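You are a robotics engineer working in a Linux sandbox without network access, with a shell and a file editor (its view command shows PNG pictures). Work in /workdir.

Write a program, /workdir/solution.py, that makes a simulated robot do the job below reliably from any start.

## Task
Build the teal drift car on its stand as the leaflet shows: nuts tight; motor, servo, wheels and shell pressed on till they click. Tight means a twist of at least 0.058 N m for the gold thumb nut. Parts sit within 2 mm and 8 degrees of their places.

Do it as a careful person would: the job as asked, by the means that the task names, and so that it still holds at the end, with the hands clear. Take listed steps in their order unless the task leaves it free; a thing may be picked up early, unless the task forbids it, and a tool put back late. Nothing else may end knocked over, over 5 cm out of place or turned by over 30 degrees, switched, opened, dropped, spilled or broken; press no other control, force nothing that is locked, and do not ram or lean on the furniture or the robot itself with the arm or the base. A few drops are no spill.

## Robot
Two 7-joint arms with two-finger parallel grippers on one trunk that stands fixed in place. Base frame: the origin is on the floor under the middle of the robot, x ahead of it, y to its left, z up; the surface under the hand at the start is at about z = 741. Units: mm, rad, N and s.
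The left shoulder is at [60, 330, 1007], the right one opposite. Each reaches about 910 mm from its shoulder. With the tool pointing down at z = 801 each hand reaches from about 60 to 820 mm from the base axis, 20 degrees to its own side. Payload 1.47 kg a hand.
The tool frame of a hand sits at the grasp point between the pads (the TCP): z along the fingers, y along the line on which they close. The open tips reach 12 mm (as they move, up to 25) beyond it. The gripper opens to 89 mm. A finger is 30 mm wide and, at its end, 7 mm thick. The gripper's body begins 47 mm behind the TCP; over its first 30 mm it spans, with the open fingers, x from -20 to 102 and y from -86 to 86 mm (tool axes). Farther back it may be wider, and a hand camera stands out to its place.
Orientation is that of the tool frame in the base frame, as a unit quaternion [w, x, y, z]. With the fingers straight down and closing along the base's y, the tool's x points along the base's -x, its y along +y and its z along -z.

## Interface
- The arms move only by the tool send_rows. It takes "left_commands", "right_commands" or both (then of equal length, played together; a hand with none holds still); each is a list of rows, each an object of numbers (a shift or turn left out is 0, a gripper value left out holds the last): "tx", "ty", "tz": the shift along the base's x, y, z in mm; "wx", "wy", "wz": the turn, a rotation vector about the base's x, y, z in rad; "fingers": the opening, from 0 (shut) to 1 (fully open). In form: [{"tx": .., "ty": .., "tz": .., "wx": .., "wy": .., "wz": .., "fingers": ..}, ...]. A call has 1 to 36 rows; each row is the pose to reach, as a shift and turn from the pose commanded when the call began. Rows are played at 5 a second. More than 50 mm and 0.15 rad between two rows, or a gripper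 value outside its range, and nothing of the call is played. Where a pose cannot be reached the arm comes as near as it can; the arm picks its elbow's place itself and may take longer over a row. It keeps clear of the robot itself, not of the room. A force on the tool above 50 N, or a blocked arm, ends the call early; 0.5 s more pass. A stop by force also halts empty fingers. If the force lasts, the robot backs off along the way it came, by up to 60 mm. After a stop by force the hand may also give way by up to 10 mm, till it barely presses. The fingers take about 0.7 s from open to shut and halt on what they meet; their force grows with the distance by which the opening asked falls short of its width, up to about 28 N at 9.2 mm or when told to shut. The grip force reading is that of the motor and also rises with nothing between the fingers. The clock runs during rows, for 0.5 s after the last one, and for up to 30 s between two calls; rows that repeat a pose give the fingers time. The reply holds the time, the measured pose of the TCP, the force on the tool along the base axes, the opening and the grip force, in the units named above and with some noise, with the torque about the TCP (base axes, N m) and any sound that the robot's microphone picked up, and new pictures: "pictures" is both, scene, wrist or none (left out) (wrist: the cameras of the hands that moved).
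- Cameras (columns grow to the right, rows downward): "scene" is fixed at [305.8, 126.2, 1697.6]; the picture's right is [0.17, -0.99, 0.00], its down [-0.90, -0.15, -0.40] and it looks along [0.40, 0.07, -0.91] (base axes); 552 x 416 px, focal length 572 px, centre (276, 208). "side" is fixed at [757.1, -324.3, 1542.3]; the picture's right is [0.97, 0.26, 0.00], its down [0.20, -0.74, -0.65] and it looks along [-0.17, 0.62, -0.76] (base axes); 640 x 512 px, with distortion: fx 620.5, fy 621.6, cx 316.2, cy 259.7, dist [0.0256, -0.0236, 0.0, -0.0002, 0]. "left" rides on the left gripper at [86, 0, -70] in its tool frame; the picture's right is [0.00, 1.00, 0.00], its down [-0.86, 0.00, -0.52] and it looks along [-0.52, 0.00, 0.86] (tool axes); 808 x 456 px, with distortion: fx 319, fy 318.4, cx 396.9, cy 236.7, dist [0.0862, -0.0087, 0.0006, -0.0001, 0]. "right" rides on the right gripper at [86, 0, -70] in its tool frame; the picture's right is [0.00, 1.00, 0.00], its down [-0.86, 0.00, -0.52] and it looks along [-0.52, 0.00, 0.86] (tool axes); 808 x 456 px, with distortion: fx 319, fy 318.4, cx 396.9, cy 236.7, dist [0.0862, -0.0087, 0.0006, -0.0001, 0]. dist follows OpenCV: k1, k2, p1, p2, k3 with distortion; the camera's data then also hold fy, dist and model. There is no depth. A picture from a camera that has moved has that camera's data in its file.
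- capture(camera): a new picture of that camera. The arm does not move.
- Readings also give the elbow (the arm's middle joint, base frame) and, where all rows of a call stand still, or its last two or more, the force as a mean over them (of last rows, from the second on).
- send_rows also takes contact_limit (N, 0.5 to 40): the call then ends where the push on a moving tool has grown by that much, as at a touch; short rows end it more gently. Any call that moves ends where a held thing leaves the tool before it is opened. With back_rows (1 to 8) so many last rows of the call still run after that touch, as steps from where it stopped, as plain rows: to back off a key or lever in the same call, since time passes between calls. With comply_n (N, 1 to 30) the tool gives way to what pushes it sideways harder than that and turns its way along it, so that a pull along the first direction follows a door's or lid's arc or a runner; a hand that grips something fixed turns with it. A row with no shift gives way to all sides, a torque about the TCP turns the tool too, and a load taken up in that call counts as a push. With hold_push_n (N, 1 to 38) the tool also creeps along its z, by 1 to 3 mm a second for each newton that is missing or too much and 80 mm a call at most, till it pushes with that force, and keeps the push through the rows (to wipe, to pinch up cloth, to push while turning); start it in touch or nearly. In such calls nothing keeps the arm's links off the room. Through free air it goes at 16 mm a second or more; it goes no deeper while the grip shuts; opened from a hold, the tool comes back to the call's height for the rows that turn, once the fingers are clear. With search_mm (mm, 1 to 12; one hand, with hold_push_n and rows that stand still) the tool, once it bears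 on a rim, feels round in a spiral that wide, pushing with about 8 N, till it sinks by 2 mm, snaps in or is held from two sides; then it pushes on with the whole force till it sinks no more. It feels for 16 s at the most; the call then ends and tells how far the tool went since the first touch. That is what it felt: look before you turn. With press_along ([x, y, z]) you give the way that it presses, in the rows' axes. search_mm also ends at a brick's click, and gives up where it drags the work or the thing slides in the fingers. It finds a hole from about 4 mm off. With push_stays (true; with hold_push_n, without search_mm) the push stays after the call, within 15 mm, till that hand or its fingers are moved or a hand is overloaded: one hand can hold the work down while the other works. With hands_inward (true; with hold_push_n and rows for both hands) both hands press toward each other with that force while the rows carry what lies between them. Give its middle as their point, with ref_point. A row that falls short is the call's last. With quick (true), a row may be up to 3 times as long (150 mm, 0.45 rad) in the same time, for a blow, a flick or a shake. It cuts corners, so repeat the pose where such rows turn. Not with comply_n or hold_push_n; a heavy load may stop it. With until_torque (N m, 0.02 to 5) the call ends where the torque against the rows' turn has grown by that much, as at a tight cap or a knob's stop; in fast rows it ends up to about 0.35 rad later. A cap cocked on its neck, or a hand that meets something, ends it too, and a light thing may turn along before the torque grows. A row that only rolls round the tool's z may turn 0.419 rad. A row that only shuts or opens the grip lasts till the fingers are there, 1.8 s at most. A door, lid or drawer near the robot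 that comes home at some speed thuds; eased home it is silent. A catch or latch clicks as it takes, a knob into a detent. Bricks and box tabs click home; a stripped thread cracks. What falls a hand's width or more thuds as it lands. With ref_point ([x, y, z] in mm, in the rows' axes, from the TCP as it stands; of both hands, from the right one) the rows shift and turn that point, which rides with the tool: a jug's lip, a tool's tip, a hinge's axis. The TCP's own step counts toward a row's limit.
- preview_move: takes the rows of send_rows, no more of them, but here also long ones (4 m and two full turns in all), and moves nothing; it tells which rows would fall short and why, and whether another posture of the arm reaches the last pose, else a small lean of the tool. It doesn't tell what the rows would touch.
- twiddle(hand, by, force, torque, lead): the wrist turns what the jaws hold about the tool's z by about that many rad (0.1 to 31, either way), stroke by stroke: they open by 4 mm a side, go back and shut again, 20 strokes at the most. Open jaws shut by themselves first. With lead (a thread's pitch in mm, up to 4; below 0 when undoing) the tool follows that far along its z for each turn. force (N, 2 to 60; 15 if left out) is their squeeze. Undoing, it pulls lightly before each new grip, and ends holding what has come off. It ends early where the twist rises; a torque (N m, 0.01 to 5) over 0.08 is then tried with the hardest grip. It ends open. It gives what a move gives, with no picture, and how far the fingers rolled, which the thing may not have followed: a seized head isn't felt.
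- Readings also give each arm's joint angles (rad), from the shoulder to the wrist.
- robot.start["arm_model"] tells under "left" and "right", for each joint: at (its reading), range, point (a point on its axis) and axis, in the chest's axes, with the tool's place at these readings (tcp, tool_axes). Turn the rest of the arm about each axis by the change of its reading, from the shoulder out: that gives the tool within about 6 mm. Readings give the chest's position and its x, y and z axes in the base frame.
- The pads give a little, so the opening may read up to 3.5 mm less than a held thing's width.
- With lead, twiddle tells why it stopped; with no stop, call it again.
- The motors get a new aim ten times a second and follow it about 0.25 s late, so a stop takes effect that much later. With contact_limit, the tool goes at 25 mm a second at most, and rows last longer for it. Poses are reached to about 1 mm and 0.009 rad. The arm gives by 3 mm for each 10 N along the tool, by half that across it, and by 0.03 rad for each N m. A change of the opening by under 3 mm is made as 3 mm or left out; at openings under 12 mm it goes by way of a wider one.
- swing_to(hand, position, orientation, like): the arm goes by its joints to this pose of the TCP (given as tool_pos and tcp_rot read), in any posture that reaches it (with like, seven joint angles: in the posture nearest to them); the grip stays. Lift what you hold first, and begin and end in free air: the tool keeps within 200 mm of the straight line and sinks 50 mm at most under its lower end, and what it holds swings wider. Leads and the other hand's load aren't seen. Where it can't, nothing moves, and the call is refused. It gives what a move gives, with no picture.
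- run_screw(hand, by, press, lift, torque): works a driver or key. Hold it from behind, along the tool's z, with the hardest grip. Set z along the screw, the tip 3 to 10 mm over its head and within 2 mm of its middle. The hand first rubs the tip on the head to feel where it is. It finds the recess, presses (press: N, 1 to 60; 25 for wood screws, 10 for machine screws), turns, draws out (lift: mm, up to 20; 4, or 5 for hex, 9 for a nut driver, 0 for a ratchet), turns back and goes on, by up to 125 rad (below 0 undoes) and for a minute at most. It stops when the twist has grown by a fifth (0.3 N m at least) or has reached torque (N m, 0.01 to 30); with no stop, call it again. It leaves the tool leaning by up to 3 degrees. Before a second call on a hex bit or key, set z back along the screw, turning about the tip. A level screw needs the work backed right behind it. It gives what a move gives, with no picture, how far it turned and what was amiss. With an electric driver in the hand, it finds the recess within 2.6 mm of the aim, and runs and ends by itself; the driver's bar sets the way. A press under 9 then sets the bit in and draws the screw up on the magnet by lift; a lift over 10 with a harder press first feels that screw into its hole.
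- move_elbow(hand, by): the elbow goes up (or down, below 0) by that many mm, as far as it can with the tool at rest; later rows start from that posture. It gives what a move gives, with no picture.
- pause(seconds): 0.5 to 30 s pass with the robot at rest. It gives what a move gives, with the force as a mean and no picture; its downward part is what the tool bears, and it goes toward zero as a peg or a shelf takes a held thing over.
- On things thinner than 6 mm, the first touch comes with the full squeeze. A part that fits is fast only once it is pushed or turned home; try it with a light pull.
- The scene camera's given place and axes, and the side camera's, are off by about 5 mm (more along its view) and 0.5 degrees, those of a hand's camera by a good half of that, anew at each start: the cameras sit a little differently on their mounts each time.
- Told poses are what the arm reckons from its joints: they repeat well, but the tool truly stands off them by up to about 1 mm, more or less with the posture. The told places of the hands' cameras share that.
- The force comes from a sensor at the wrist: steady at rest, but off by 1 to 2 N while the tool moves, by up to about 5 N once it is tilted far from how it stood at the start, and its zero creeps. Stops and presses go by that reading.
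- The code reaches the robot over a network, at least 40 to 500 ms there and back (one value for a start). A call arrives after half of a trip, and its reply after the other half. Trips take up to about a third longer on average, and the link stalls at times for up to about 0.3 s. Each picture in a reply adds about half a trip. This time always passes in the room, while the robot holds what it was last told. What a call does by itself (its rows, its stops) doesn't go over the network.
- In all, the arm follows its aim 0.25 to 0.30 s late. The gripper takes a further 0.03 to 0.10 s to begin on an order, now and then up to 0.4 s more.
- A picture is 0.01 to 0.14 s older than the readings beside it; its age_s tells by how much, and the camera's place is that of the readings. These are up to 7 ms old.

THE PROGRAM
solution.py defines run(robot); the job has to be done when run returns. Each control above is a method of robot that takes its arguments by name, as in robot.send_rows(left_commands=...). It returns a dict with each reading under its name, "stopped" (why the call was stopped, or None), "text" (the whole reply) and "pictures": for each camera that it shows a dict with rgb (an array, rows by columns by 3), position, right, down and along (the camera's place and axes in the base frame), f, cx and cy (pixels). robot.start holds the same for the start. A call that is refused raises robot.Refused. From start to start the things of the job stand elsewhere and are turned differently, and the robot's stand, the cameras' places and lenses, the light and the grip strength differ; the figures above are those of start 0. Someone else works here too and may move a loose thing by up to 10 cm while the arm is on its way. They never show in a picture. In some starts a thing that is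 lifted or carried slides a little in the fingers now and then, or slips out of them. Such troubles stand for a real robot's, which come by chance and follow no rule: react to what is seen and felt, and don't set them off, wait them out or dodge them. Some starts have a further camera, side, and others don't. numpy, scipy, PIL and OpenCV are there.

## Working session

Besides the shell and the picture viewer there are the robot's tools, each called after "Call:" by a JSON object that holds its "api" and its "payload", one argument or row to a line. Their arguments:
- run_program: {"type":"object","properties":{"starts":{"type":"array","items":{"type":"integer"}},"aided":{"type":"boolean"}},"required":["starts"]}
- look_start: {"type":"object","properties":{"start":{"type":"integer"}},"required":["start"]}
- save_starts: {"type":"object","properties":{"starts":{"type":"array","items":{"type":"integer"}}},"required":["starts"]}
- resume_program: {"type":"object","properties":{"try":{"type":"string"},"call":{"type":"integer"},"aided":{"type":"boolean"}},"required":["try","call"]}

Start 0 reads:
time_s: 0.0
left_tool_pos: [478.8, 378.5, 1074.1]
left_tcp_rot: [0.0, 0.001, 1.0, 0.0]
left_wrist_force: [0.0, 0.0, 0.0]
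left_ft_torque: [0.0, 0.0, 0.0]
left_gripper_width: 88.7
left_grip_force: 0.0
left_joint angles: [-1.923, -1.07, 1.025, 1.854, 0.906, 1.878, 2.253]
left_elbow: [187.1, 117.0, 1170.9]
right_tool_pos: [462.5, -12.9, 1036.5]
right_tcp_rot: [0.0, 0.0, 1.0, 0.0]
right_wrist_force: [0.0, 0.0, 0.0]
right_ft_torque: [0.0, 0.0, 0.0]
right_gripper_width: 88.7
right_grip_force: 0.0
right_joint angles: [0.508, 0.115, 0.169, 1.705, -0.019, 1.323, -2.459]
right_elbow: [130.0, -281.1, 1292.0]
chest position: [0.0, 0.0, 1007.0]
chest axes: [[1.0, 0.0, 0.0], [0.0, 1.0, 0.0], [0.0, 0.0, 1.0]]
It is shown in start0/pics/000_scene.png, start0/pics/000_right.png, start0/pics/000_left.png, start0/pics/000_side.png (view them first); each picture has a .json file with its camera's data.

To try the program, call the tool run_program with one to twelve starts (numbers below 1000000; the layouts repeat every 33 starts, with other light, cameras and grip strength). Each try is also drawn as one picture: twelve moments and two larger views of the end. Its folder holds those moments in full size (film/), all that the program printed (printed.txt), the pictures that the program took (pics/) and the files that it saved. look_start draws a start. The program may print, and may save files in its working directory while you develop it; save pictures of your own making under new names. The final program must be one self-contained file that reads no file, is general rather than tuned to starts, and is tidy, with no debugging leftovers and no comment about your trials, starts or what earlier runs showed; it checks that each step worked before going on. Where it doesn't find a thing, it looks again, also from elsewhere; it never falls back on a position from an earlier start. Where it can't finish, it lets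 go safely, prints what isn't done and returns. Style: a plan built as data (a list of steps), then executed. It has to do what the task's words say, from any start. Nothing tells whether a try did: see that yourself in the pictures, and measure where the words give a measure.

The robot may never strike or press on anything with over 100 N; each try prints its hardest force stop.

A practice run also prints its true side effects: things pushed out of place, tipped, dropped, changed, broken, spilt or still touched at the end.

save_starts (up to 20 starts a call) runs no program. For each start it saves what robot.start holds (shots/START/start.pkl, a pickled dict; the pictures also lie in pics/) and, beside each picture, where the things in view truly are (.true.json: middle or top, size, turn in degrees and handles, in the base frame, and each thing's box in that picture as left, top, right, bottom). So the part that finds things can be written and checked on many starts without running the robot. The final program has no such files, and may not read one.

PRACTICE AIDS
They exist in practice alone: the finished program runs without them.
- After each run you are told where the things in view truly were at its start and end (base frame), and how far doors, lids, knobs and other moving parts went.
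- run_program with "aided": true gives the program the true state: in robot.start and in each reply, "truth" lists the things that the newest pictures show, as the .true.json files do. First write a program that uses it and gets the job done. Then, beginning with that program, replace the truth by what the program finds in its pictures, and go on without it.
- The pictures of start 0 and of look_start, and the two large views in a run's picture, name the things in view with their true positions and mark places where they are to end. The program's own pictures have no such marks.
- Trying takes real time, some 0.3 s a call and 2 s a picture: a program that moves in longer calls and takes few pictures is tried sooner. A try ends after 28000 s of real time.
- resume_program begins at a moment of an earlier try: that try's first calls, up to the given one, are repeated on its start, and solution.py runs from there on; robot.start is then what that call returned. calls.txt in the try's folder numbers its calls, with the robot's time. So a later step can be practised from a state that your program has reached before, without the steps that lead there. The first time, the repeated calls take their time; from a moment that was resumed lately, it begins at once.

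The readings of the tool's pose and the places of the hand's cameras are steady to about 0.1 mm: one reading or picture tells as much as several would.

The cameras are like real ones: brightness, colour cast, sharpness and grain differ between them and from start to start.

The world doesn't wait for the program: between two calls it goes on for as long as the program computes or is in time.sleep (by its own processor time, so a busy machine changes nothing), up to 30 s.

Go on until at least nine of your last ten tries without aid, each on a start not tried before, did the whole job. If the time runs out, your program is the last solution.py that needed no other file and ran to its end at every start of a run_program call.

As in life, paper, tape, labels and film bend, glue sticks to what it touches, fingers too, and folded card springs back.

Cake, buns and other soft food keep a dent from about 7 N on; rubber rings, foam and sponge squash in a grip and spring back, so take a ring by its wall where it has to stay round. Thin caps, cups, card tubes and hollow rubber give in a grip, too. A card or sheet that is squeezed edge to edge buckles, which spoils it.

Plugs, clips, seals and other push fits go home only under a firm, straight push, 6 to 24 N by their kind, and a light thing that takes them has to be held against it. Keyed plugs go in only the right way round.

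```bash
cd /workdir; ls -laR . | head -60; nproc; free -g; python3 -c "import numpy, scipy, cv2, PIL, sys; print(sys.version, numpy.__version__, scipy.__version__, cv2.__version__, PIL.__version__)"; pip list 2>/dev/null
```

```text
.:
total 16
drwxr-xr-x  4 agent agent 4096 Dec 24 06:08 .
drwxr-xr-x 22 root  root  4096 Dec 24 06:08 ..
drwxr-xr-x  2 agent agent 4096 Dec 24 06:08 pics
drwxr-xr-x  3 agent agent 4096 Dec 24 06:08 start0

./pics:
total 8
drwxr-xr-x 2 agent agent 4096 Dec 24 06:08 .
drwxr-xr-x 4 agent agent 4096 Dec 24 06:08 ..

./start0:
total 12
drwxr-xr-x 3 agent agent 4096 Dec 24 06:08 .
drwxr-xr-x 4 agent agent 4096 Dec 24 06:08 ..
drwxr-xr-x 2 agent agent 4096 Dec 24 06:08 pics

./start0/pics:
total 1792
drwxr-xr-x 2 agent agent   4096 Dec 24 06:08 .
drwxr-xr-x 3 agent agent   4096 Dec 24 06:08 ..
-rw-r--r-- 1 agent agent    270 Jan  1  1970 000_left.json
-rw-r--r-- 1 agent agent 471970 Jan  1  1970 000_left.png
-rw-r--r-- 1 agent agent    273 Jan  1  1970 000_right.json
-rw-r--r-- 1 agent agent 572141 Jan  1  1970 000_right.png
-rw-r--r-- 1 agent agent    195 Jan  1  1970 000_scene.json
-rw-r--r-- 1 agent agent 344168 Jan  1  1970 000_scene.png
-rw-r--r-- 1 agent agent    272 Jan  1  1970 000_side.json
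-rw-r--r-- 1 agent agent 410461 Jan  1  1970 000_side.png
2
               total        used        free      shared  buff/cache   available
Mem:               3           0           3           0           0           3
Swap:              0           0           0
3.13.15 (main, Aug  5 2026, 12:25:43) [GCC 15.3.0] 2.3.5 1.16.1 4.12.0 12.3.0
```

View /workdir/start0/pics/000_scene.png

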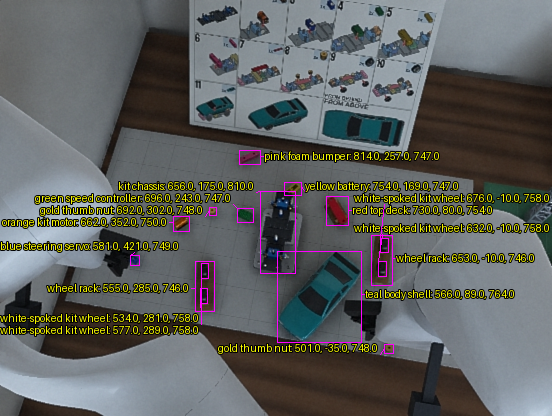

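View /workdir/start0/pics/000_right.png

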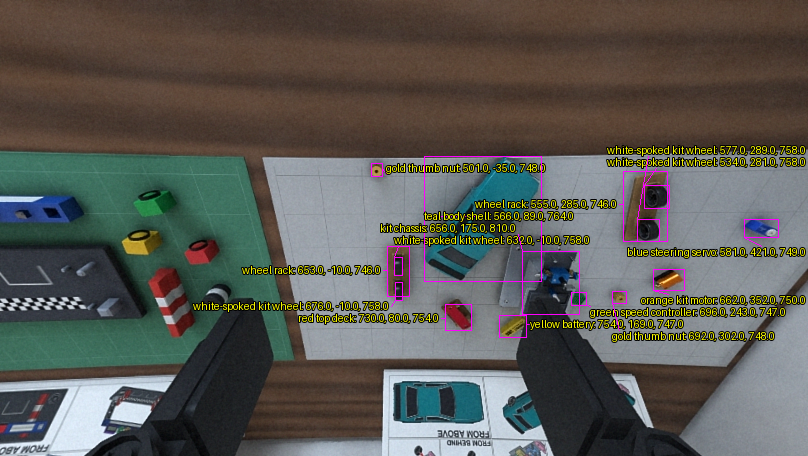

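View /workdir/start0/pics/000_left.png

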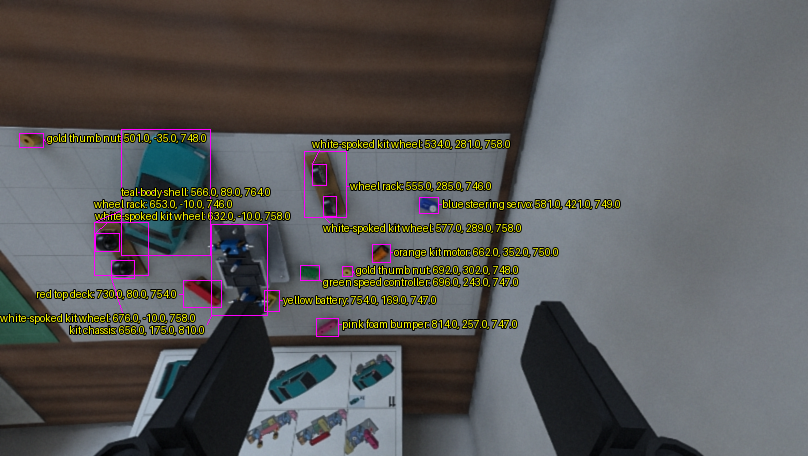

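View /workdir/start0/pics/000_side.png

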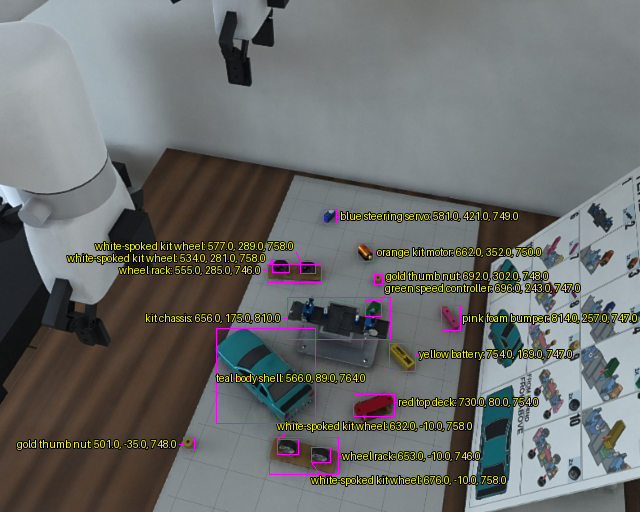

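Call:
{"api": "save_starts", "payload": {
  "starts": [0,1,2,3,4,5,6,7,8,9,10,11,12,13,14,15,16,17,18,19]
}}

```text
shots/0: start.pkl, pics/000_scene.true.json, pics/000_right.true.json, pics/000_left.true.json, pics/000_side.true.json
shots/1: start.pkl, pics/000_scene.true.json, pics/000_right.true.json, pics/000_left.true.json, pics/000_side.true.json
shots/2: start.pkl, pics/000_scene.true.json, pics/000_right.true.json, pics/000_left.true.json, pics/000_side.true.json
shots/3: start.pkl, pics/000_scene.true.json, pics/000_right.true.json, pics/000_left.true.json, pics/000_side.true.json
shots/4: start.pkl, pics/000_scene.true.json, pics/000_right.true.json, pics/000_left.true.json, pics/000_side.true.json
shots/5: start.pkl, pics/000_scene.true.json, pics/000_right.true.json, pics/000_left.true.json, pics/000_side.true.json
shots/6: start.pkl, pics/000_scene.true.json, pics/000_right.true.json, pics/000_left.true.json, pics/000_side.true.json
shots/7: start.pkl, pics/000_scene.true.json, pics/000_right.true.json, pics/000_left.true.json, pics/000_side.true.json
shots/8: start.pkl, pics/000_scene.true.json, pics/000_right.true.json, pics/000_left.true.json, pics/000_side.true.json
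shots/9: start.pkl, pics/000_scene.true.json, pics/000_right.true.json, pics/000_left.true.json, pics/000_side.true.json
shots/10: start.pkl, pics/000_scene.true.json, pics/000_right.true.json, pics/000_left.true.json, pics/000_side.true.json
shots/11: start.pkl, pics/000_scene.true.json, pics/000_right.true.json, pics/000_left.true.json, pics/000_side.true.json
shots/12: start.pkl, pics/000_scene.true.json, pics/000_right.true.json, pics/000_left.true.json, pics/000_side.true.json
shots/13: start.pkl, pics/000_scene.true.json, pics/000_right.true.json, pics/000_left.true.json, pics/000_side.true.json
shots/14: start.pkl, pics/000_scene.true.json, pics/000_right.true.json, pics/000_left.true.json, pics/000_side.true.json
shots/15: start.pkl, pics/000_scene.true.json, pics/000_right.true.json, pics/000_left.true.json, pics/000_side.true.json
shots/16: start.pkl, pics/000_scene.true.json, pics/000_right.true.json, pics/000_left.true.json, pics/000_side.true.json
shots/17: start.pkl, pics/000_scene.true.json, pics/000_right.true.json, pics/000_left.true.json, pics/000_side.true.json
shots/18: start.pkl, pics/000_scene.true.json, pics/000_right.true.json, pics/000_left.true.json, pics/000_side.true.json
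shots/19: start.pkl, pics/000_scene.true.json, pics/000_right.true.json, pics/000_left.true.json, pics/000_side.true.json
```

```bash
cd /workdir; cat start0/pics/*.json; ls -R shots | head -40
```

```text
{"position": [392.7, 378.7, 1144.0], "right": [0.0013, 1.0, 0.002], "down": [0.8559, -0.0021, 0.5171], "along": [0.5171, 0.001, -0.8559], "f": 319.0, "cx": 396.9, "cy": 236.7, "fy": 318.4, "dist": [0.0862, -0.0087, 0.0006, -0.0001, 0], "model": "radial", "age_s": 0.031}{"position": [375.7, -12.3, 1106.7], "right": [-0.0001, 1.0, 0.0013], "down": [0.8563, -0.0006, 0.5165], "along": [0.5165, 0.0012, -0.8563], "f": 319.0, "cx": 396.9, "cy": 236.7, "fy": 318.4, "dist": [0.0862, -0.0087, 0.0006, -0.0001, 0], "model": "radial", "age_s": 0.041}{"position": [305.8, 126.2, 1697.6], "right": [0.1655, -0.9862, 0.0], "down": [-0.9018, -0.1514, -0.4047], "along": [0.3991, 0.067, -0.9145], "f": 571.5, "cx": 276.0, "cy": 208.0, "age_s": 0.073}{"position": [757.1, -324.3, 1542.3], "right": [0.9666, 0.2564, 0.0], "down": [0.1959, -0.7383, -0.6454], "along": [-0.1655, 0.6238, -0.7639], "f": 620.5, "cx": 316.2, "cy": 259.7, "fy": 621.6, "dist": [0.0256, -0.0236, 0.0, -0.0002, 0], "model": "radial", "age_s": 0.082}shots:
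0
1
10
11
12
13
14
15
16
17
18
19
2
3
4
5
6
7
8
9

shots/0:
pics
start.pkl

shots/0/pics:
000_left.json
000_left.png
000_left.true.json
000_right.json
000_right.png
000_right.true.json
000_scene.json
000_scene.png
000_scene.true.json
000_side.json
000_side.png
000_side.true.json
```

Call:
{"api": "save_starts", "payload": {
  "starts": [20,21,22,23,24,25,26,27,28,29,30,31,32]
}}

```text
shots/20: start.pkl, pics/000_scene.true.json, pics/000_right.true.json, pics/000_left.true.json, pics/000_side.true.json
shots/21: start.pkl, pics/000_scene.true.json, pics/000_right.true.json, pics/000_left.true.json, pics/000_side.true.json
shots/22: start.pkl, pics/000_scene.true.json, pics/000_right.true.json, pics/000_left.true.json, pics/000_side.true.json
shots/23: start.pkl, pics/000_scene.true.json, pics/000_right.true.json, pics/000_left.true.json, pics/000_side.true.json
shots/24: start.pkl, pics/000_scene.true.json, pics/000_right.true.json, pics/000_left.true.json, pics/000_side.true.json
shots/25: start.pkl, pics/000_scene.true.json, pics/000_right.true.json, pics/000_left.true.json, pics/000_side.true.json
shots/26: start.pkl, pics/000_scene.true.json, pics/000_right.true.json, pics/000_left.true.json, pics/000_side.true.json
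shots/27: start.pkl, pics/000_scene.true.json, pics/000_right.true.json, pics/000_left.true.json, pics/000_side.true.json
shots/28: start.pkl, pics/000_scene.true.json, pics/000_right.true.json, pics/000_left.true.json, pics/000_side.true.json
shots/29: start.pkl, pics/000_scene.true.json, pics/000_right.true.json, pics/000_left.true.json, pics/000_side.true.json
shots/30: start.pkl, pics/000_scene.true.json, pics/000_right.true.json, pics/000_left.true.json, pics/000_side.true.json
shots/31: start.pkl, pics/000_scene.true.json, pics/000_right.true.json, pics/000_left.true.json, pics/000_side.true.json
shots/32: start.pkl, pics/000_scene.true.json, pics/000_right.true.json, pics/000_left.true.json, pics/000_side.true.json
```

```bash
cd /workdir; cat shots/0/pics/000_scene.true.json; echo; cat shots/0/pics/000_right.true.json; echo; python3 -c "
import pickle
s=pickle.load(open('shots/0/start.pkl','rb'))
for k,v in s.items():
    if k=='pictures':
        for c,p in v.items(): print(c,{a:(b if a!='rgb' else b.shape) for a,b in p.items()})
    else: print(k,repr(v))
"
```

```text
{"time_s": 0.0, "things": [{"name": "green speed controller", "centre": [696.0, 243.0, 747.0], "size": [26.0, 15.0, 11.0], "yaw": 74.0, "tilt": 0, "foot_top_z": [742.0, 753.0], "box": [237, 208, 253, 222]}, {"name": "yellow battery", "centre": [754.0, 169.0, 747.0], "size": [43.0, 15.0, 11.0], "yaw": -38.0, "tilt": 0, "foot_top_z": [742.0, 753.0], "box": [284, 182, 301, 195]}, {"name": "pink foam bumper", "centre": [814.0, 257.0, 747.0], "size": [42.0, 10.0, 10.0], "yaw": 127.0, "tilt": 0, "foot_top_z": [742.0, 752.0], "box": [239, 150, 260, 164]}, {"name": "red top deck", "centre": [730.0, 80.0, 754.0], "size": [16.0, 56.0, 2.0], "yaw": -54.0, "tilt": 0, "foot_top_z": [753.0, 755.0], "box": [326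, 196, 348, 225]}, {"name": "orange kit motor", "centre": [662.0, 352.0, 750.0], "size": [28.0, 15.0, 16.0], "yaw": -43.0, "tilt": 0, "foot_top_z": [742.0, 758.0], "box": [173, 216, 189, 231]}, {"name": "blue steering servo", "centre": [581.0, 421.0, 749.0], "size": [23.0, 11.0, 14.0], "yaw": 67.0, "tilt": 0, "foot_top_z": [742.0, 756.0], "box": [130, 255, 139, 265]}, {"name": "gold thumb nut", "centre": [692.0, 302.0, 748.0], "size": [13.0, 13.0, 12.0], "yaw": 158.0, "tilt": 0, "foot_top_z": [742.0, 754.0], "box": [209, 207, 216, 215]}, {"name": "gold thumb nut", "centre": [501.0, -35.0, 748.0], "size": [13.0, 13.0, 12.0], "yaw": 90.0, "tilt": 0, "foot_top_z": [742.0, 754.0], "box": [384, 344, 393, 353]}, {"name": "white-spoked kit wheel", "centre": [534.0, 281.0, 758.0], "size": [25.0, 25.0, 9.0], "yaw": 11.0, "tilt": 90, "foot_top_z": [745.0, 772.0], "box": [200, 288, 207, 303]}, {"name": "white-spoked kit wheel", "centre": [577.0, 289.0, 758.0], "size": [25.0, 25.0, 9.0], "yaw": 11.0, "tilt": 90, "foot_top_z": [745.0, 772.0], "box": [201, 263, 208, 278]}, {"name": "white-spoked kit wheel", "centre": [632.0, -10.0, 758.0], "size": [25.0, 25.0, 9.0], "yaw": -179.0, "tilt": 90, "foot_top_z": [745.0, 772.0], "box": [378, 261, 386, 276]}, {"name": "white-spoked kit wheel", "centre": [676.0, -10.0, 758.0], "size": [25.0, 25.0, 9.0], "yaw": -179.0, "tilt": 90, "foot_top_z": [745.0, 772.0], "box": [380, 238, 388, 252]}, {"name": "teal body shell", "centre": [566.0, 89.0, 764.0], "size": [62.0, 156.0, 44.0], "yaw": -121.0, "tilt": 0, "foot_top_z": [742.0, 786.0], "box": [277, 251, 361, 342]}, {"name": "wheel rack", "centre": [653.0, -10.0, 746.0], "size": [30.0, 88.0, 9.0], "yaw": -89.0, "tilt": 0, "foot_top_z": [742.0, 751.0], "box": [371, 235, 392, 285]}, {"name": "wheel rack",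 "centre": [555.0, 285.0, 746.0], "size": [30.0, 88.0, 9.0], "yaw": -79.0, "tilt": 0, "foot_top_z": [742.0, 751.0], "box": [195, 261, 214, 311]}, {"name": "kit chassis", "centre": [656.0, 175.0, 810.0], "size": [50.0, 145.0, 26.0], "yaw": -90.0, "tilt": 0, "foot_top_z": [797.0, 823.0], "box": [260, 191, 295, 273]}]}
{"time_s": 0.0, "things": [{"name": "green speed controller", "centre": [696.0, 243.0, 747.0], "size": [26.0, 15.0, 11.0], "yaw": 74.0, "tilt": 0, "foot_top_z": [742.0, 753.0], "box": [571, 292, 586, 305]}, {"name": "yellow battery", "centre": [754.0, 169.0, 747.0], "size": [43.0, 15.0, 11.0], "yaw": -38.0, "tilt": 0, "foot_top_z": [742.0, 753.0], "box": [499, 315, 526, 337]}, {"name": "pink foam bumper", "centre": [814.0, 257.0, 747.0], "size": [42.0, 10.0, 10.0], "yaw": 127.0, "tilt": 0, "foot_top_z": [742.0, 752.0]}, {"name": "red top deck", "centre": [730.0, 80.0, 754.0], "size": [16.0, 56.0, 2.0], "yaw": -54.0, "tilt": 0, "foot_top_z": [753.0, 755.0], "box": [445, 304, 471, 330]}, {"name": "orange kit motor", "centre": [662.0, 352.0, 750.0], "size": [28.0, 15.0, 16.0], "yaw": -43.0, "tilt": 0, "foot_top_z": [742.0, 758.0], "box": [653, 269, 684, 290]}, {"name": "blue steering servo", "centre": [581.0, 421.0, 749.0], "size": [23.0, 11.0, 14.0], "yaw": 67.0, "tilt": 0, "foot_top_z": [742.0, 756.0], "box": [744, 219, 778, 237]}, {"name": "gold thumb nut", "centre": [692.0, 302.0, 748.0], "size": [13.0, 13.0, 12.0], "yaw": 158.0, "tilt": 0, "foot_top_z": [742.0, 754.0], "box": [612, 291, 626, 303]}, {"name": "gold thumb nut", "centre": [501.0, -35.0, 748.0], "size": [13.0, 13.0, 12.0], "yaw": 90.0, "tilt": 0, "foot_top_z": [742.0, 754.0], "box": [371, 163, 382, 176]}, {"name": "white-spoked kit wheel", "centre": [534.0, 281.0, 758.0], "size": [25.0, 25.0, 9.0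], "yaw": 11.0, "tilt": 90, "foot_top_z": [745.0, 772.0], "box": [644, 185, 669, 208]}, {"name": "white-spoked kit wheel", "centre": [577.0, 289.0, 758.0], "size": [25.0, 25.0, 9.0], "yaw": 11.0, "tilt": 90, "foot_top_z": [745.0, 772.0], "box": [637, 219, 659, 241]}, {"name": "white-spoked kit wheel", "centre": [632.0, -10.0, 758.0], "size": [25.0, 25.0, 9.0], "yaw": -179.0, "tilt": 90, "foot_top_z": [745.0, 772.0], "box": [394, 257, 402, 275]}, {"name": "white-spoked kit wheel", "centre": [676.0, -10.0, 758.0], "size": [25.0, 25.0, 9.0], "yaw": -179.0, "tilt": 90, "foot_top_z": [745.0, 772.0], "box": [395, 282, 402, 300]}, {"name": "teal body shell", "centre": [566.0, 89.0, 764.0], "size": [62.0, 156.0, 44.0], "yaw": -121.0, "tilt": 0, "foot_top_z": [742.0, 786.0], "box": [424, 156, 541, 281]}, {"name": "wheel rack", "centre": [653.0, -10.0, 746.0], "size": [30.0, 88.0, 9.0], "yaw": -89.0, "tilt": 0, "foot_top_z": [742.0, 751.0], "box": [387, 246, 409, 296]}, {"name": "wheel rack", "centre": [555.0, 285.0, 746.0], "size": [30.0, 88.0, 9.0], "yaw": -79.0, "tilt": 0, "foot_top_z": [742.0, 751.0], "box": [623, 171, 667, 241]}, {"name": "kit chassis", "centre": [656.0, 175.0, 810.0], "size": [50.0, 145.0, 26.0], "yaw": -90.0, "tilt": 0, "foot_top_z": [797.0, 823.0], "box": [522, 251, 579, 314]}]}
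stopped None
text 'time_s: 0.0\nleft_tool_pos: [478.8, 378.5, 1074.1]\nleft_tcp_rot: [0.0, 0.001, 1.0, 0.0]\nleft_wrist_force: [0.0, 0.0, 0.0]\nleft_ft_torque: [0.0, 0.0, 0.0]\nleft_gripper_width: 88.7\nleft_grip_force: 0.0\nleft_joint angles: [-1.923, -1.07, 1.025, 1.854, 0.906, 1.878, 2.253]\nleft_elbow: [187.1, 117.0, 1170.9]\nright_tool_pos: [462.5, -12.9, 1036.5]\nright_tcp_rot: [0.0, 0.0, 1.0, 0.0]\nright_wrist_force: [0.0, 0.0, 0.0]\nright_ft_torque: [0.0, 0.0, 0.0]\nright_gripper_width: 88.7\nright_grip_force: 0.0\nright_joint angles: [0.508, 0.115, 0.169, 1.705, -0.019, 1.323, -2.459]\nright_elbow: [130.0, -281.1, 1292.0]\nchest position: [0.0, 0.0, 1007.0]\nchest axes: [[1.0, 0.0, 0.0], [0.0, 1.0, 0.0], [0.0, 0.0, 1.0]]'
time_s 0.0
left_tool_pos [478.8, 378.5, 1074.1]
left_tcp_rot [0.0, 0.001, 1.0, 0.0]
left_wrist_force [0.0, 0.0, 0.0]
left_ft_torque [0.0, 0.0, 0.0]
left_gripper_width 88.7
left_grip_force 0.0
left_joint angles [-1.923, -1.07, 1.025, 1.854, 0.906, 1.878, 2.253]
left_elbow [187.1, 117.0, 1170.9]
right_tool_pos [462.5, -12.9, 1036.5]
right_tcp_rot [0.0, 0.0, 1.0, 0.0]
right_wrist_force [0.0, 0.0, 0.0]
right_ft_torque [0.0, 0.0, 0.0]
right_gripper_width 88.7
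right_grip_force 0.0
right_joint angles [0.508, 0.115, 0.169, 1.705, -0.019, 1.323, -2.459]
right_elbow [130.0, -281.1, 1292.0]
chest position [0.0, 0.0, 1007.0]
chest axes [[1.0, 0.0, 0.0], [0.0, 1.0, 0.0], [0.0, 0.0, 1.0]]
scene {'position': array([ 305.8,  126.2, 1697.6]), 'right': array([ 0.1655, -0.9862,  0.    ]), 'down': array([-0.9018, -0.1514, -0.4047]), 'along': array([ 0.3991,  0.067 , -0.9145]), 'f': 571.5, 'cx': 276.0, 'cy': 208.0, 'age_s': 0.073, 'rgb': (416, 552, 3)}
right {'position': array([ 375.7,  -12.3, 1106.7]), 'right': array([-1.0e-04,  1.0e+00,  1.3e-03]), 'down': array([ 8.563e-01, -6.000e-04,  5.165e-01]), 'along': array([ 0.5165,  0.0012, -0.8563]), 'f': 319.0, 'cx': 396.9, 'cy': 236.7, 'fy': 318.4, 'dist': array([ 0.0862, -0.0087,  0.0006, -0.0001,  0.    ]), 'model': 'radial', 'age_s': 0.041, 'rgb': (456, 808, 3)}
left {'position': array([ 392.7,  378.7, 1144. ]), 'right': array([0.0013, 1.    , 0.002 ]), 'down': array([ 0.8559, -0.0021,  0.5171]), 'along': array([ 0.5171,  0.001 , -0.8559]), 'f': 319.0, 'cx': 396.9, 'cy': 236.7, 'fy': 318.4, 'dist': array([ 0.0862, -0.0087,  0.0006, -0.0001,  0.    ]), 'model': 'radial', 'age_s': 0.031, 'rgb': (456, 808, 3)}
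side {'position': array([ 757.1, -324.3, 1542.3]), 'right': array([0.9666, 0.2564, 0.    ]), 'down': array([ 0.1959, -0.7383, -0.6454]), 'along': array([-0.1655,  0.6238, -0.7639]), 'f': 620.5, 'cx': 316.2, 'cy': 259.7, 'fy': 621.6, 'dist': array([ 0.0256, -0.0236,  0.    , -0.0002,  0.    ]), 'model': 'radial', 'age_s': 0.082, 'rgb': (512, 640, 3)}
arm_model {'left': {'at': [-1.92405, -1.07076, 1.02451, 1.85389, 0.90583, 1.87885, 2.25339], 'range': [[-3.05433, 3.05433], [-2.02458, 2.05949], [-3.05433, 3.05433], [-0.05236, 3.15905], [-3.05433, 3.05433], [-1.65806, 3.10669], [-3.05433, 3.05433]], 'point': [[60.0, 330.0, 0.0], [60.0, 330.0, 0.0], [149.0, 88.8, 140.5], [186.5, 116.6, 164.4], [430.9, 319.6, 314.0], [430.9, 319.6, 314.0], [478.9, 378.5, 217.1]], 'axis': [[0.0, 0.0, -1.0], [-0.9382, -0.346, 0.0], [-0.3036, 0.8233, -0.4795], [-0.6292, 0.2047, 0.7498], [-0.6022, -0.7382, -0.3038], [-0.7749, 0.6321, 0.0002], [-0.0003, -0.0007, 1.0]], 'slides': [False, False, False, False, False, False, False], 'tcp': [479.0, 378.6, 67.3], 'tool_axes': [[-1.0, 0.0017, -0.0003], [0.0017, 1.0, 0.0007], [0.0003, 0.0007, -1.0]]}, 'right': {'at': [0.50807, 0.11484, 0.17, 1.70519, -0.0199, 1.32331, -2.45952], 'range': [[-3.05433, 3.05433], [-2.02458, 2.05949], [-3.05433, 3.05433], [-0.05236, 3.15905], [-3.05433, 3.05433], [-1.65806, 3.10669], [-3.05433, 3.05433]], 'point': [[60.0, -330.0, 0.0], [60.0, -330.0, 0.0], [89.4, -313.7, 291.1], [129.9, -280.9, 285.1], [403.5, -60.9, 276.3], [403.5, -60.9, 276.3], [462.5, -13.0, 179.3]], 'axis': [[0.0, 0.0, 1.0], [-0.4864, 0.8737, 0.0], [0.1002, 0.0558, 0.9934], [-0.6262, 0.7794, 0.0194], [0.7528, 0.6109, -0.2451], [-0.6301, 0.7765, 0.0002], [-0.0002, 0.0001, -1.0]], 'slides': [False, False, False, False, False, False, False], 'tcp': [462.5, -13.0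, 29.5], 'tool_axes': [[-1.0, 0.0003, 0.0002], [0.0003, 1.0, 0.0001], [-0.0002, 0.0001, -1.0]]}}
```

```bash
cd /workdir; mkdir -p v; cat > mont.py <<'E'
import sys, cv2, numpy as np
def mont(files, cols, out, scale=1.0, labels=None):
    ims=[cv2.imread(f) if isinstance(f,str) else f for f in files]
    ims=[cv2.resize(i,None,fx=scale,fy=scale,interpolation=cv2.INTER_AREA if scale<1 else cv2.INTER_CUBIC) for i in ims]
    h=max(i.shape[0] for i in ims); w=max(i.shape[1] for i in ims)
    rows=(len(ims)+cols-1)//cols
    M=np.zeros((rows*h,cols*w,3),np.uint8)
    for k,i in enumerate(ims):
        r,c=divmod(k,cols); M[r*h:r*h+i.shape[0],c*w:c*w+i.shape[1]]=i
        if labels: cv2.putText(M,str(labels[k]),(c*w+4,r*h+16),0,0.55,(0,255,255),1,cv2.LINE_AA)
    cv2.imwrite(out,M)
E
python3 -c "
from mont import *
mont([f'shots/{i}/pics/000_scene.png' for i in range(12)],4,'v/m.png',0.9,list(range(12)))
"
python3 - <<'E'
import json,pickle,collections,glob
for s in range(33):
    st=pickle.load(open(f'/workdir/shots/{s}/start.pkl','rb'))
    T={}
    for f in glob.glob(f'/workdir/shots/{s}/pics/*.true.json'):
        for t in json.load(open(f))['things']:
            T[(t['name'],tuple(t['centre']))]=t
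    ch=[t for t in T.values() if 'chassis' in t['name']]
    print(s,list(st['pictures']),len(T),[(c['centre'],c['yaw'],c['size']) for c in ch],st['left_tool_pos'],st['right_tool_pos'],st['chest position'])
E
```

```text
0 ['scene', 'right', 'left', 'side'] 16 [([656.0, 175.0, 810.0], -90.0, [50.0, 145.0, 26.0])] [478.8, 378.5, 1074.1] [462.5, -12.9, 1036.5] [0.0, 0.0, 1007.0]
1 ['scene', 'right', 'left', 'side'] 16 [([655.0, 125.0, 810.0], -90.0, [50.0, 145.0, 26.0])] [396.0, 239.5, 1072.2] [373.0, -117.8, 1079.4] [0.1, -0.1, 1006.8]
2 ['scene', 'right', 'left', 'side'] 16 [([655.0, 175.0, 810.0], -90.0, [50.0, 145.0, 26.0])] [420.1, 429.7, 1032.1] [386.6, -62.9, 1071.8] [0.0, 0.1, 1006.9]
3 ['scene', 'right', 'left', 'side'] 16 [([655.0, 125.0, 810.0], -90.0, [50.0, 145.0, 26.0])] [448.0, 261.2, 1039.5] [452.5, -97.7, 1041.4] [-0.0, -0.2, 1006.8]
4 ['scene', 'right', 'left', 'side'] 16 [([655.0, 125.0, 810.0], -90.0, [50.0, 145.0, 26.0])] [411.0, 212.9, 1042.9] [376.0, -109.5, 1113.4] [-0.0, 0.0, 1006.8]
5 ['scene', 'right', 'left', 'side'] 16 [([706.0, 175.0, 810.0], -90.0, [50.0, 145.0, 26.0])] [455.4, 374.9, 1035.0] [519.5, -70.6, 1135.5] [0.2, 0.0, 1006.9]
6 ['scene', 'right', 'left', 'side'] 16 [([655.0, 125.0, 810.0], -90.0, [50.0, 145.0, 26.0])] [405.5, 221.9, 1051.4] [454.4, -85.7, 1034.2] [-0.2, -0.0, 1007.1]
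7 ['scene', 'right', 'left', 'side'] 15 [([655.0, 125.0, 810.0], -90.0, [50.0, 145.0, 26.0])] [403.5, 348.9, 1083.5] [379.1, -97.3, 1105.7] [-0.0, 0.1, 1007.0]
8 ['scene', 'right', 'left', 'side'] 16 [([656.0, 125.0, 810.0], -90.0, [50.0, 145.0, 26.0])] [407.8, 217.9, 1032.3] [367.1, -136.1, 1115.7] [0.0, -0.1, 1007.1]
9 ['scene', 'right', 'left', 'side'] 16 [] [415.3, 203.7, 1104.4] [435.7, -154.3, 1054.9] [-0.0, -0.1, 1007.2]
10 ['scene', 'right', 'left', 'side'] 16 [([655.0, 125.0, 810.0], -90.0, [50.0, 145.0, 26.0])] [381.3, 262.5, 1079.8] [374.7, -113.9, 1098.8] [-0.1, -0.1, 1007.1]
11 ['scene', 'right', 'left', 'side'] 16 [([655.0, 125.0, 810.0], -90.0, [50.0, 145.0, 26.0])] [401.2, 230.5, 1120.1] [377.8, -102.5, 1088.1] [-0.0, -0.1, 1006.8]
12 ['scene', 'right', 'left', 'side'] 16 [([705.0, 225.0, 810.0], -90.0, [50.0, 145.0, 26.0])] [414.5, 345.1, 1078.4] [381.4, -90.7, 1095.9] [-0.1, -0.1, 1007.0]
13 ['scene', 'right', 'left', 'side'] 16 [([655.0, 125.0, 810.0], -90.0, [50.0, 145.0, 26.0])] [410.1, 214.3, 1039.3] [375.3, -114.2, 1140.8] [-0.0, -0.1, 1006.9]
14 ['scene', 'right', 'left', 'side'] 16 [([655.0, 125.0, 810.0], -90.0, [50.0, 145.0, 26.0])] [402.2, 228.9, 1044.6] [383.8, -73.6, 1095.4] [0.1, -0.1, 1007.1]
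15 ['scene', 'right', 'left', 'side'] 16 [([656.0, 125.0, 810.0], -90.0, [50.0, 145.0, 26.0])] [429.7, 246.8, 1054.2] [372.6, -121.7, 1107.3] [0.0, -0.1, 1007.0]
16 ['scene', 'right', 'left', 'side'] 16 [([656.0, 175.0, 810.0], -90.0, [50.0, 145.0, 26.0])] [347.0, 349.4, 1114.7] [463.2, -8.6, 1050.9] [0.0, 0.1, 1007.1]
17 ['scene', 'right', 'left', 'side'] 16 [] [419.2, 195.5, 1100.0] [463.9, -158.6, 1057.7] [-0.1, 0.2, 1007.1]
18 ['scene', 'right', 'left', 'side'] 15 [] [399.6, 354.0, 1131.5] [388.1, -51.7, 1126.0] [-0.1, 0.1, 1006.9]
19 ['scene', 'right', 'left', 'side'] 16 [([655.0, 125.0, 810.0], -90.0, [50.0, 145.0, 26.0])] [400.4, 231.9, 1110.8] [371.2, -125.1, 1098.8] [0.1, 0.1, 1007.2]
20 ['scene', 'right', 'left', 'side'] 16 [([656.0, 125.0, 810.0], -90.0, [50.0, 145.0, 26.0])] [392.6, 361.7, 1097.0] [462.1, -23.0, 1096.7] [-0.0, 0.0, 1006.9]
21 ['scene', 'right', 'left', 'side'] 16 [] [408.1, 217.9, 1078.9] [441.9, -139.6, 1034.1] [-0.2, -0.0, 1007.0]
22 ['scene', 'right', 'left', 'side'] 16 [] [408.1, 218.4, 1126.8] [440.2, -141.2, 1054.0] [-0.0, -0.0, 1006.9]
23 ['scene', 'right', 'left', 'side'] 16 [([655.0, 125.0, 810.0], -90.0, [50.0, 145.0, 26.0])] [387.3, 254.5, 1098.0] [376.1, -109.9, 1094.3] [-0.0, -0.0, 1007.1]
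24 ['scene', 'right', 'left', 'side'] 16 [] [436.5, 308.6, 1133.4] [445.5, -123.7, 1054.6] [-0.1, 0.1, 1007.2]
25 ['scene', 'right', 'left', 'side'] 15 [([706.0, 225.0, 810.0], -90.0, [50.0, 145.0, 26.0])] [476.0, 336.8, 1060.2] [383.2, -82.4, 1124.3] [-0.2, -0.1, 1007.0]
26 ['scene', 'right', 'left', 'side'] 16 [([656.0, 125.0, 810.0], -90.0, [50.0, 145.0, 26.0])] [468.5, 330.6, 1118.6] [385.2, -72.0, 1097.1] [-0.1, -0.1, 1006.9]
27 ['scene', 'right', 'left', 'side'] 16 [] [387.7, 251.9, 1059.9] [441.6, -138.9, 1056.2] [-0.1, -0.1, 1006.9]
28 ['scene', 'right', 'left', 'side'] 16 [([656.0, 125.0, 810.0], -90.0, [50.0, 145.0, 26.0])] [394.9, 241.3, 1133.8] [382.7, -82.5, 1069.6] [-0.0, -0.2, 1007.0]
29 ['scene', 'right', 'left', 'side'] 15 [([655.0, 125.0, 810.0], -90.0, [50.0, 145.0, 26.0])] [399.4, 234.7, 1078.5] [379.2, -100.0, 1119.2] [-0.0, 0.2, 1007.1]
30 ['scene', 'right', 'left', 'side'] 16 [([656.0, 125.0, 810.0], -90.0, [50.0, 145.0, 26.0])] [440.1, 302.2, 1034.8] [442.9, -134.4, 1049.2] [0.1, 0.1, 1007.0]
31 ['scene', 'right', 'left', 'side'] 15 [] [335.1, 202.4, 1130.0] [377.7, -102.9, 1101.5] [0.0, 0.0, 1007.0]
32 ['scene', 'right', 'left', 'side'] 16 [([655.0, 125.0, 810.0], -90.0, [50.0, 145.0, 26.0])] [484.0, 342.1, 1072.6] [387.7, -53.4, 1094.4] [-0.0, 0.2, 1007.0]
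```

View /workdir/v/m.png

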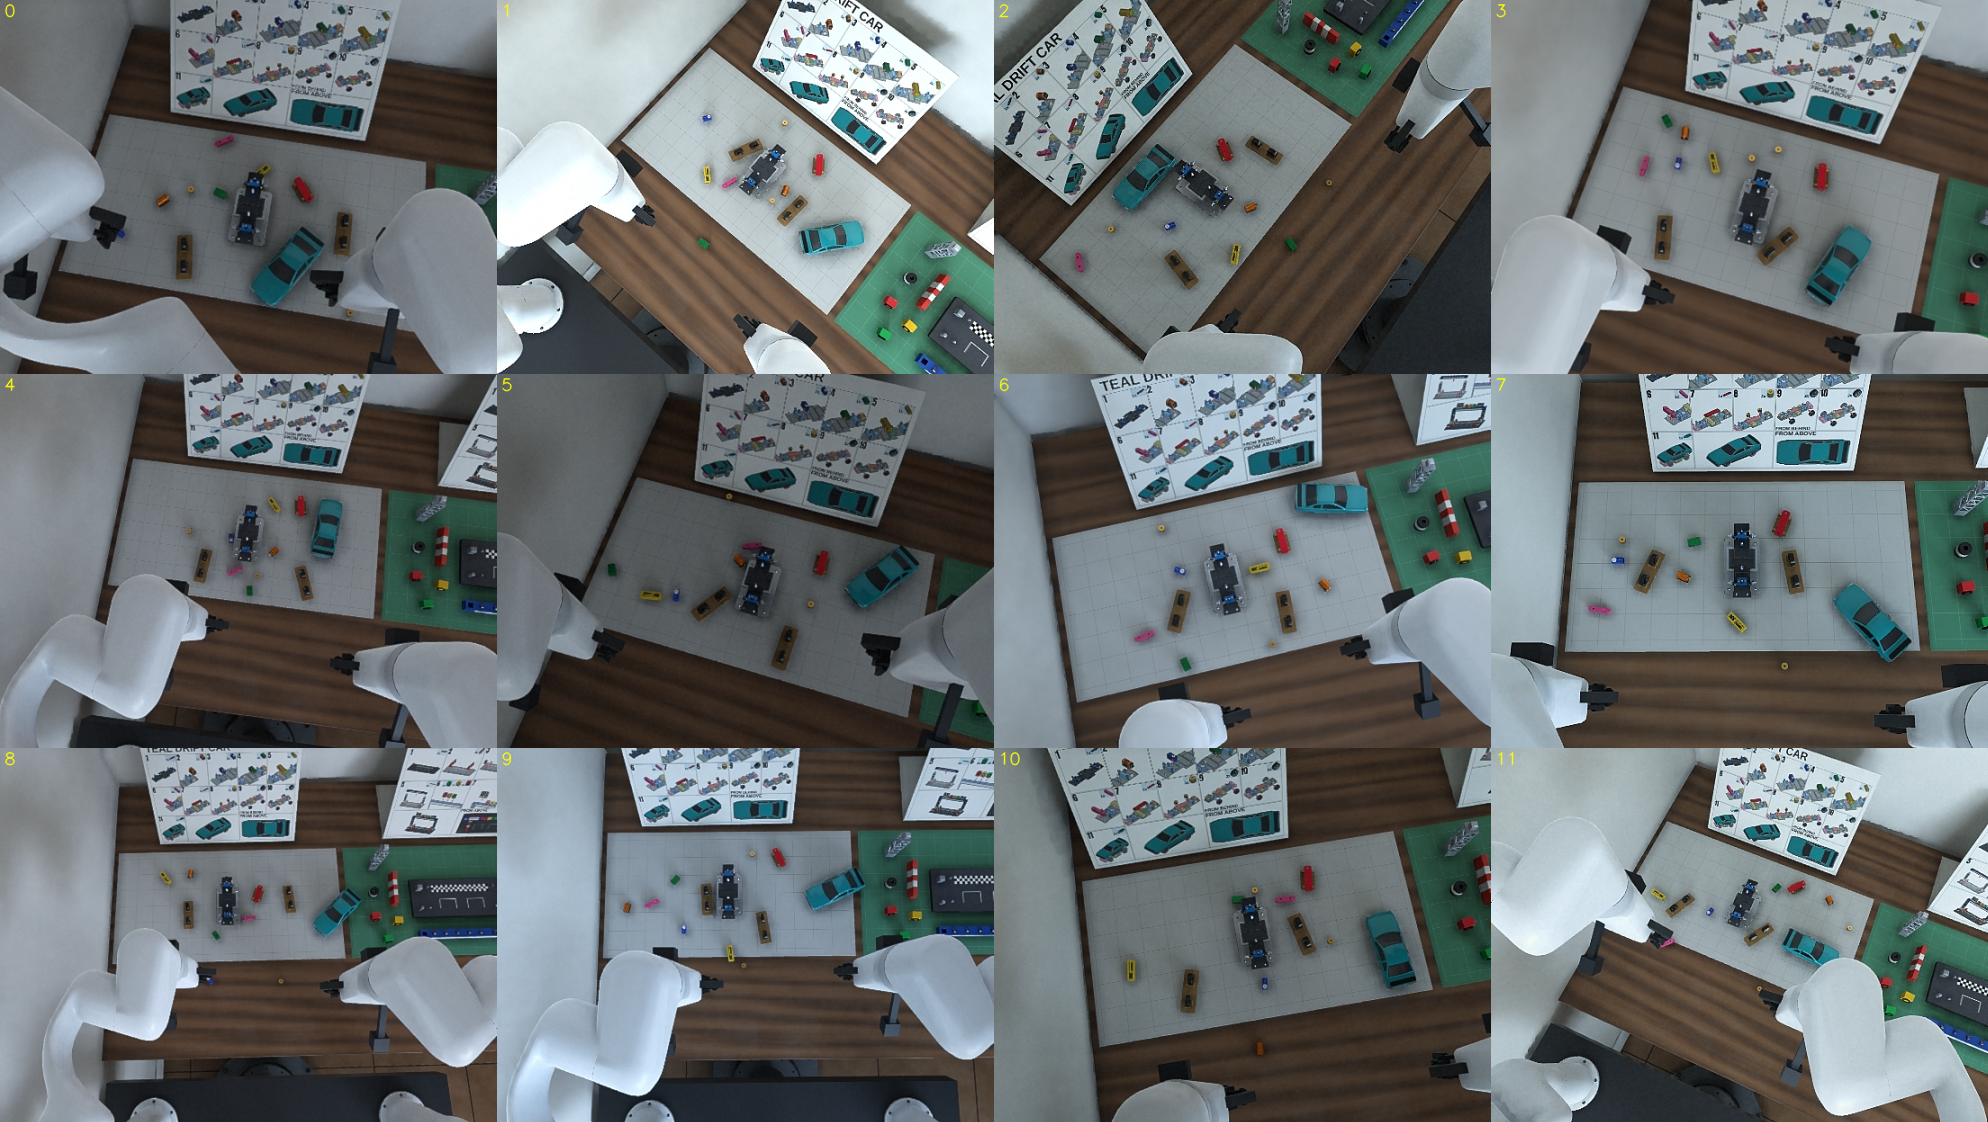

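```bash
cd /workdir; python3 - <<'E'
import json,pickle,collections,glob
import numpy as np
A=collections.defaultdict(list)
for s in range(33):
    T={}
    for f in glob.glob(f'/workdir/shots/{s}/pics/*.true.json'):
        for t in json.load(open(f))['things']:
            T[(t['name'],tuple(t['centre']))]=t
    for t in T.values(): A[t['name']].append((s,t))
for n,L in A.items():
    c=np.array([t['centre'] for s,t in L])
    print(n,len(L),c.min(0),c.max(0),set(tuple(t['size']) for s,t in L),set(t['tilt'] for s,t in L), set(k for s,t in L for k in t))
    print('   yaw',sorted(int(t['yaw']) for s,t in L))
E
python3 -c "
from mont import *
mont([f'shots/{i}/pics/000_scene.png' for i in range(12,24)],4,'v/m.png',0.9,list(range(12,24)))
mont([f'shots/{i}/pics/000_scene.png' for i in range(24,33)],4,'v/m2.png',0.9,list(range(24,33)))
"
```

```text
green speed controller 33 [426. -13. 745.] [791. 481. 747.] {(26.0, 15.0, 11.0)} {0} {'yaw', 'size', 'box', 'tilt', 'name', 'foot_top_z', 'centre'}
   yaw [-175, -160, -148, -146, -93, -82, -81, -30, -21, -16, 2, 5, 11, 13, 17, 20, 27, 33, 44, 56, 60, 69, 74, 82, 83, 103, 107, 118, 132, 139, 151, 158, 178]
yellow battery 33 [492.  -9. 747.] [784. 453. 747.] {(43.0, 15.0, 11.0)} {0} {'yaw', 'size', 'box', 'tilt', 'name', 'foot_top_z', 'centre'}
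   yaw [-172, -143, -132, -131, -121, -107, -103, -100, -98, -94, -78, -67, -61, -44, -38, -38, -26, -21, -17, -16, 30, 35, 40, 42, 45, 46, 57, 60, 92, 95, 104, 139, 174]
pink foam bumper 33 [479. -41. 746.] [814. 465. 747.] {(42.0, 10.0, 10.0)} {0, 4} {'yaw', 'size', 'box', 'tilt', 'name', 'foot_top_z', 'centre'}
   yaw [-169, -154, -135, -118, -89, -83, -65, -59, -48, -45, -36, -18, -17, -5, 2, 34, 61, 62, 81, 82, 87, 99, 99, 99, 110, 117, 118, 123, 127, 136, 158, 162, 171]
red top deck 33 [617. -46. 754.] [827. 169. 754.] {(16.0, 56.0, 2.0)} {0} {'yaw', 'size', 'box', 'tilt', 'name', 'foot_top_z', 'centre'}
   yaw [-129, -120, -111, -110, -108, -108, -104, -99, -99, -98, -98, -95, -94, -93, -92, -90, -90, -89, -86, -86, -85, -83, -82, -80, -77, -72, -72, -64, -60, -58, -56, -54, -51]
orange kit motor 33 [432. -96. 748.] [851. 438. 750.] {(28.0, 15.0, 16.0)} {0} {'yaw', 'size', 'box', 'tilt', 'name', 'foot_top_z', 'centre'}
   yaw [-161, -156, -139, -135, -123, -120, -116, -114, -113, -102, -95, -91, -90, -81, -46, -43, -40, -35, -14, 5, 10, 17, 50, 51, 56, 57, 112, 116, 140, 168, 171, 174, 176]
blue steering servo 33 [435.  94. 747.] [854. 421. 749.] {(23.0, 11.0, 14.0)} {0} {'yaw', 'size', 'box', 'tilt', 'name', 'foot_top_z', 'centre'}
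   yaw [-175, -173, -169, -167, -143, -127, -123, -112, -112, -96, -38, -33, -1, 6, 12, 34, 35, 38, 61, 67, 88, 89, 93, 100, 104, 107, 110, 120, 133, 164, 171, 172, 173]
gold thumb nut 66 [ 426. -194.  746.] [896. 369. 748.] {(13.0, 13.0, 12.0)} {0} {'yaw', 'size', 'box', 'tilt', 'name', 'foot_top_z', 'centre'}
   yaw [-180, -179, -173, -172, -169, -153, -149, -140, -131, -131, -99, -93, -89, -88, -77, -75, -63, -61, -51, -37, -36, -30, -23, -18, -18, -16, -16, -16, -12, -10, -8, -5, 22, 22, 26, 33, 40, 45, 47, 47, 53, 55, 63, 66, 69, 70, 70, 90, 109, 114, 116, 117, 121, 124, 136, 137, 143, 144, 144, 158, 162, 166, 172, 174, 179, 179]
white-spoked kit wheel 132 [534. -62. 758.] [729. 367. 758.] {(25.0, 25.0, 9.0)} {90} {'yaw', 'size', 'box', 'tilt', 'name', 'foot_top_z', 'centre'}
   yaw [-179, -179, -177, -177, -176, -176, -175, -175, -175, -175, -171, -171, -171, -171, -169, -169, -168, -168, -167, -167, -163, -163, -162, -162, -161, -161, -155, -155, -151, -151, -34, -34, -32, -32, -30, -30, -30, -30, -27, -27, -27, -27, -26, -26, -26, -26, -25, -25, -23, -23, -23, -23, -19, -19, -17, -17, -14, -14, -13, -13, -12, -12, -10, -10, -7, -7, -5, -5, -4, -4, -2, -2, -2, -2, 2, 2, 3, 3, 4, 4, 5, 5, 11, 11, 11, 11, 11, 11, 14, 14, 17, 17, 23, 23, 34, 34, 147, 147, 147, 147, 147, 147, 149, 149, 150, 150, 153, 153, 156, 156, 161, 161, 165, 165, 167, 167, 168, 168, 175, 175, 176, 176, 176, 176, 176, 176, 179, 179, 180, 180, 180, 180]
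teal body shell 33 [ 427. -196.  762.] [799. 237. 764.] {(62.0, 156.0, 44.0)} {0, 2} {'yaw', 'size', 'box', 'tilt', 'name', 'foot_top_z', 'centre'}
   yaw [-165, -155, -136, -127, -121, -114, -108, -108, -97, -92, -69, -67, -49, -39, -30, -20, -14, -3, 17, 19, 38, 40, 50, 58, 66, 70, 72, 84, 95, 116, 131, 147, 178]
wheel rack 44 [555. -47. 746.] [707. 366. 746.] {(30.0, 88.0, 9.0)} {0} {'yaw', 'size', 'box', 'tilt', 'name', 'foot_top_z', 'centre'}
   yaw [-124, -123, -122, -120, -120, -120, -117, -117, -116, -116, -115, -114, -113, -113, -109, -107, -105, -104, -103, -103, -102, -95, -94, -94, -92, -92, -90, -90, -89, -88, -87, -86, -85, -81, -79, -79, -77, -76, -73, -73, -72, -71, -65, -56]
kit chassis 25 [655. 125. 810.] [706. 225. 810.] {(50.0, 145.0, 26.0)} {0} {'yaw', 'size', 'box', 'tilt', 'name', 'foot_top_z', 'centre'}
   yaw [-90, -90, -90, -90, -90, -90, -90, -90, -90, -90, -90, -90, -90, -90, -90, -90, -90, -90, -90, -90, -90, -90, -90, -90, -90]
green start lamp 13 [ 540. -340.  755.] [ 590. -240.  755.] {(24.0, 22.0, 27.0)} {0} {'yaw', 'size', 'box', 'tilt', 'name', 'foot_top_z', 'centre'}
   yaw [-81, -81, -81, -81, -81, -81, -81, -81, -81, -81, -81, -81, -81]
deck rest 4 [617. -46. 747.] [694.  36. 747.] {(30.0, 44.0, 11.0)} {0} {'yaw', 'size', 'box', 'tilt', 'name', 'foot_top_z', 'centre'}
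   yaw [-108, -104, -60, -51]
red start lamp 8 [ 608. -310.  755.] [ 608. -260.  755.] {(24.0, 22.0, 27.0)} {0} {'yaw', 'size', 'box', 'tilt', 'name', 'foot_top_z', 'centre'}
   yaw [-84, -84, -84, -84, -84, -84, -84, -84]
```

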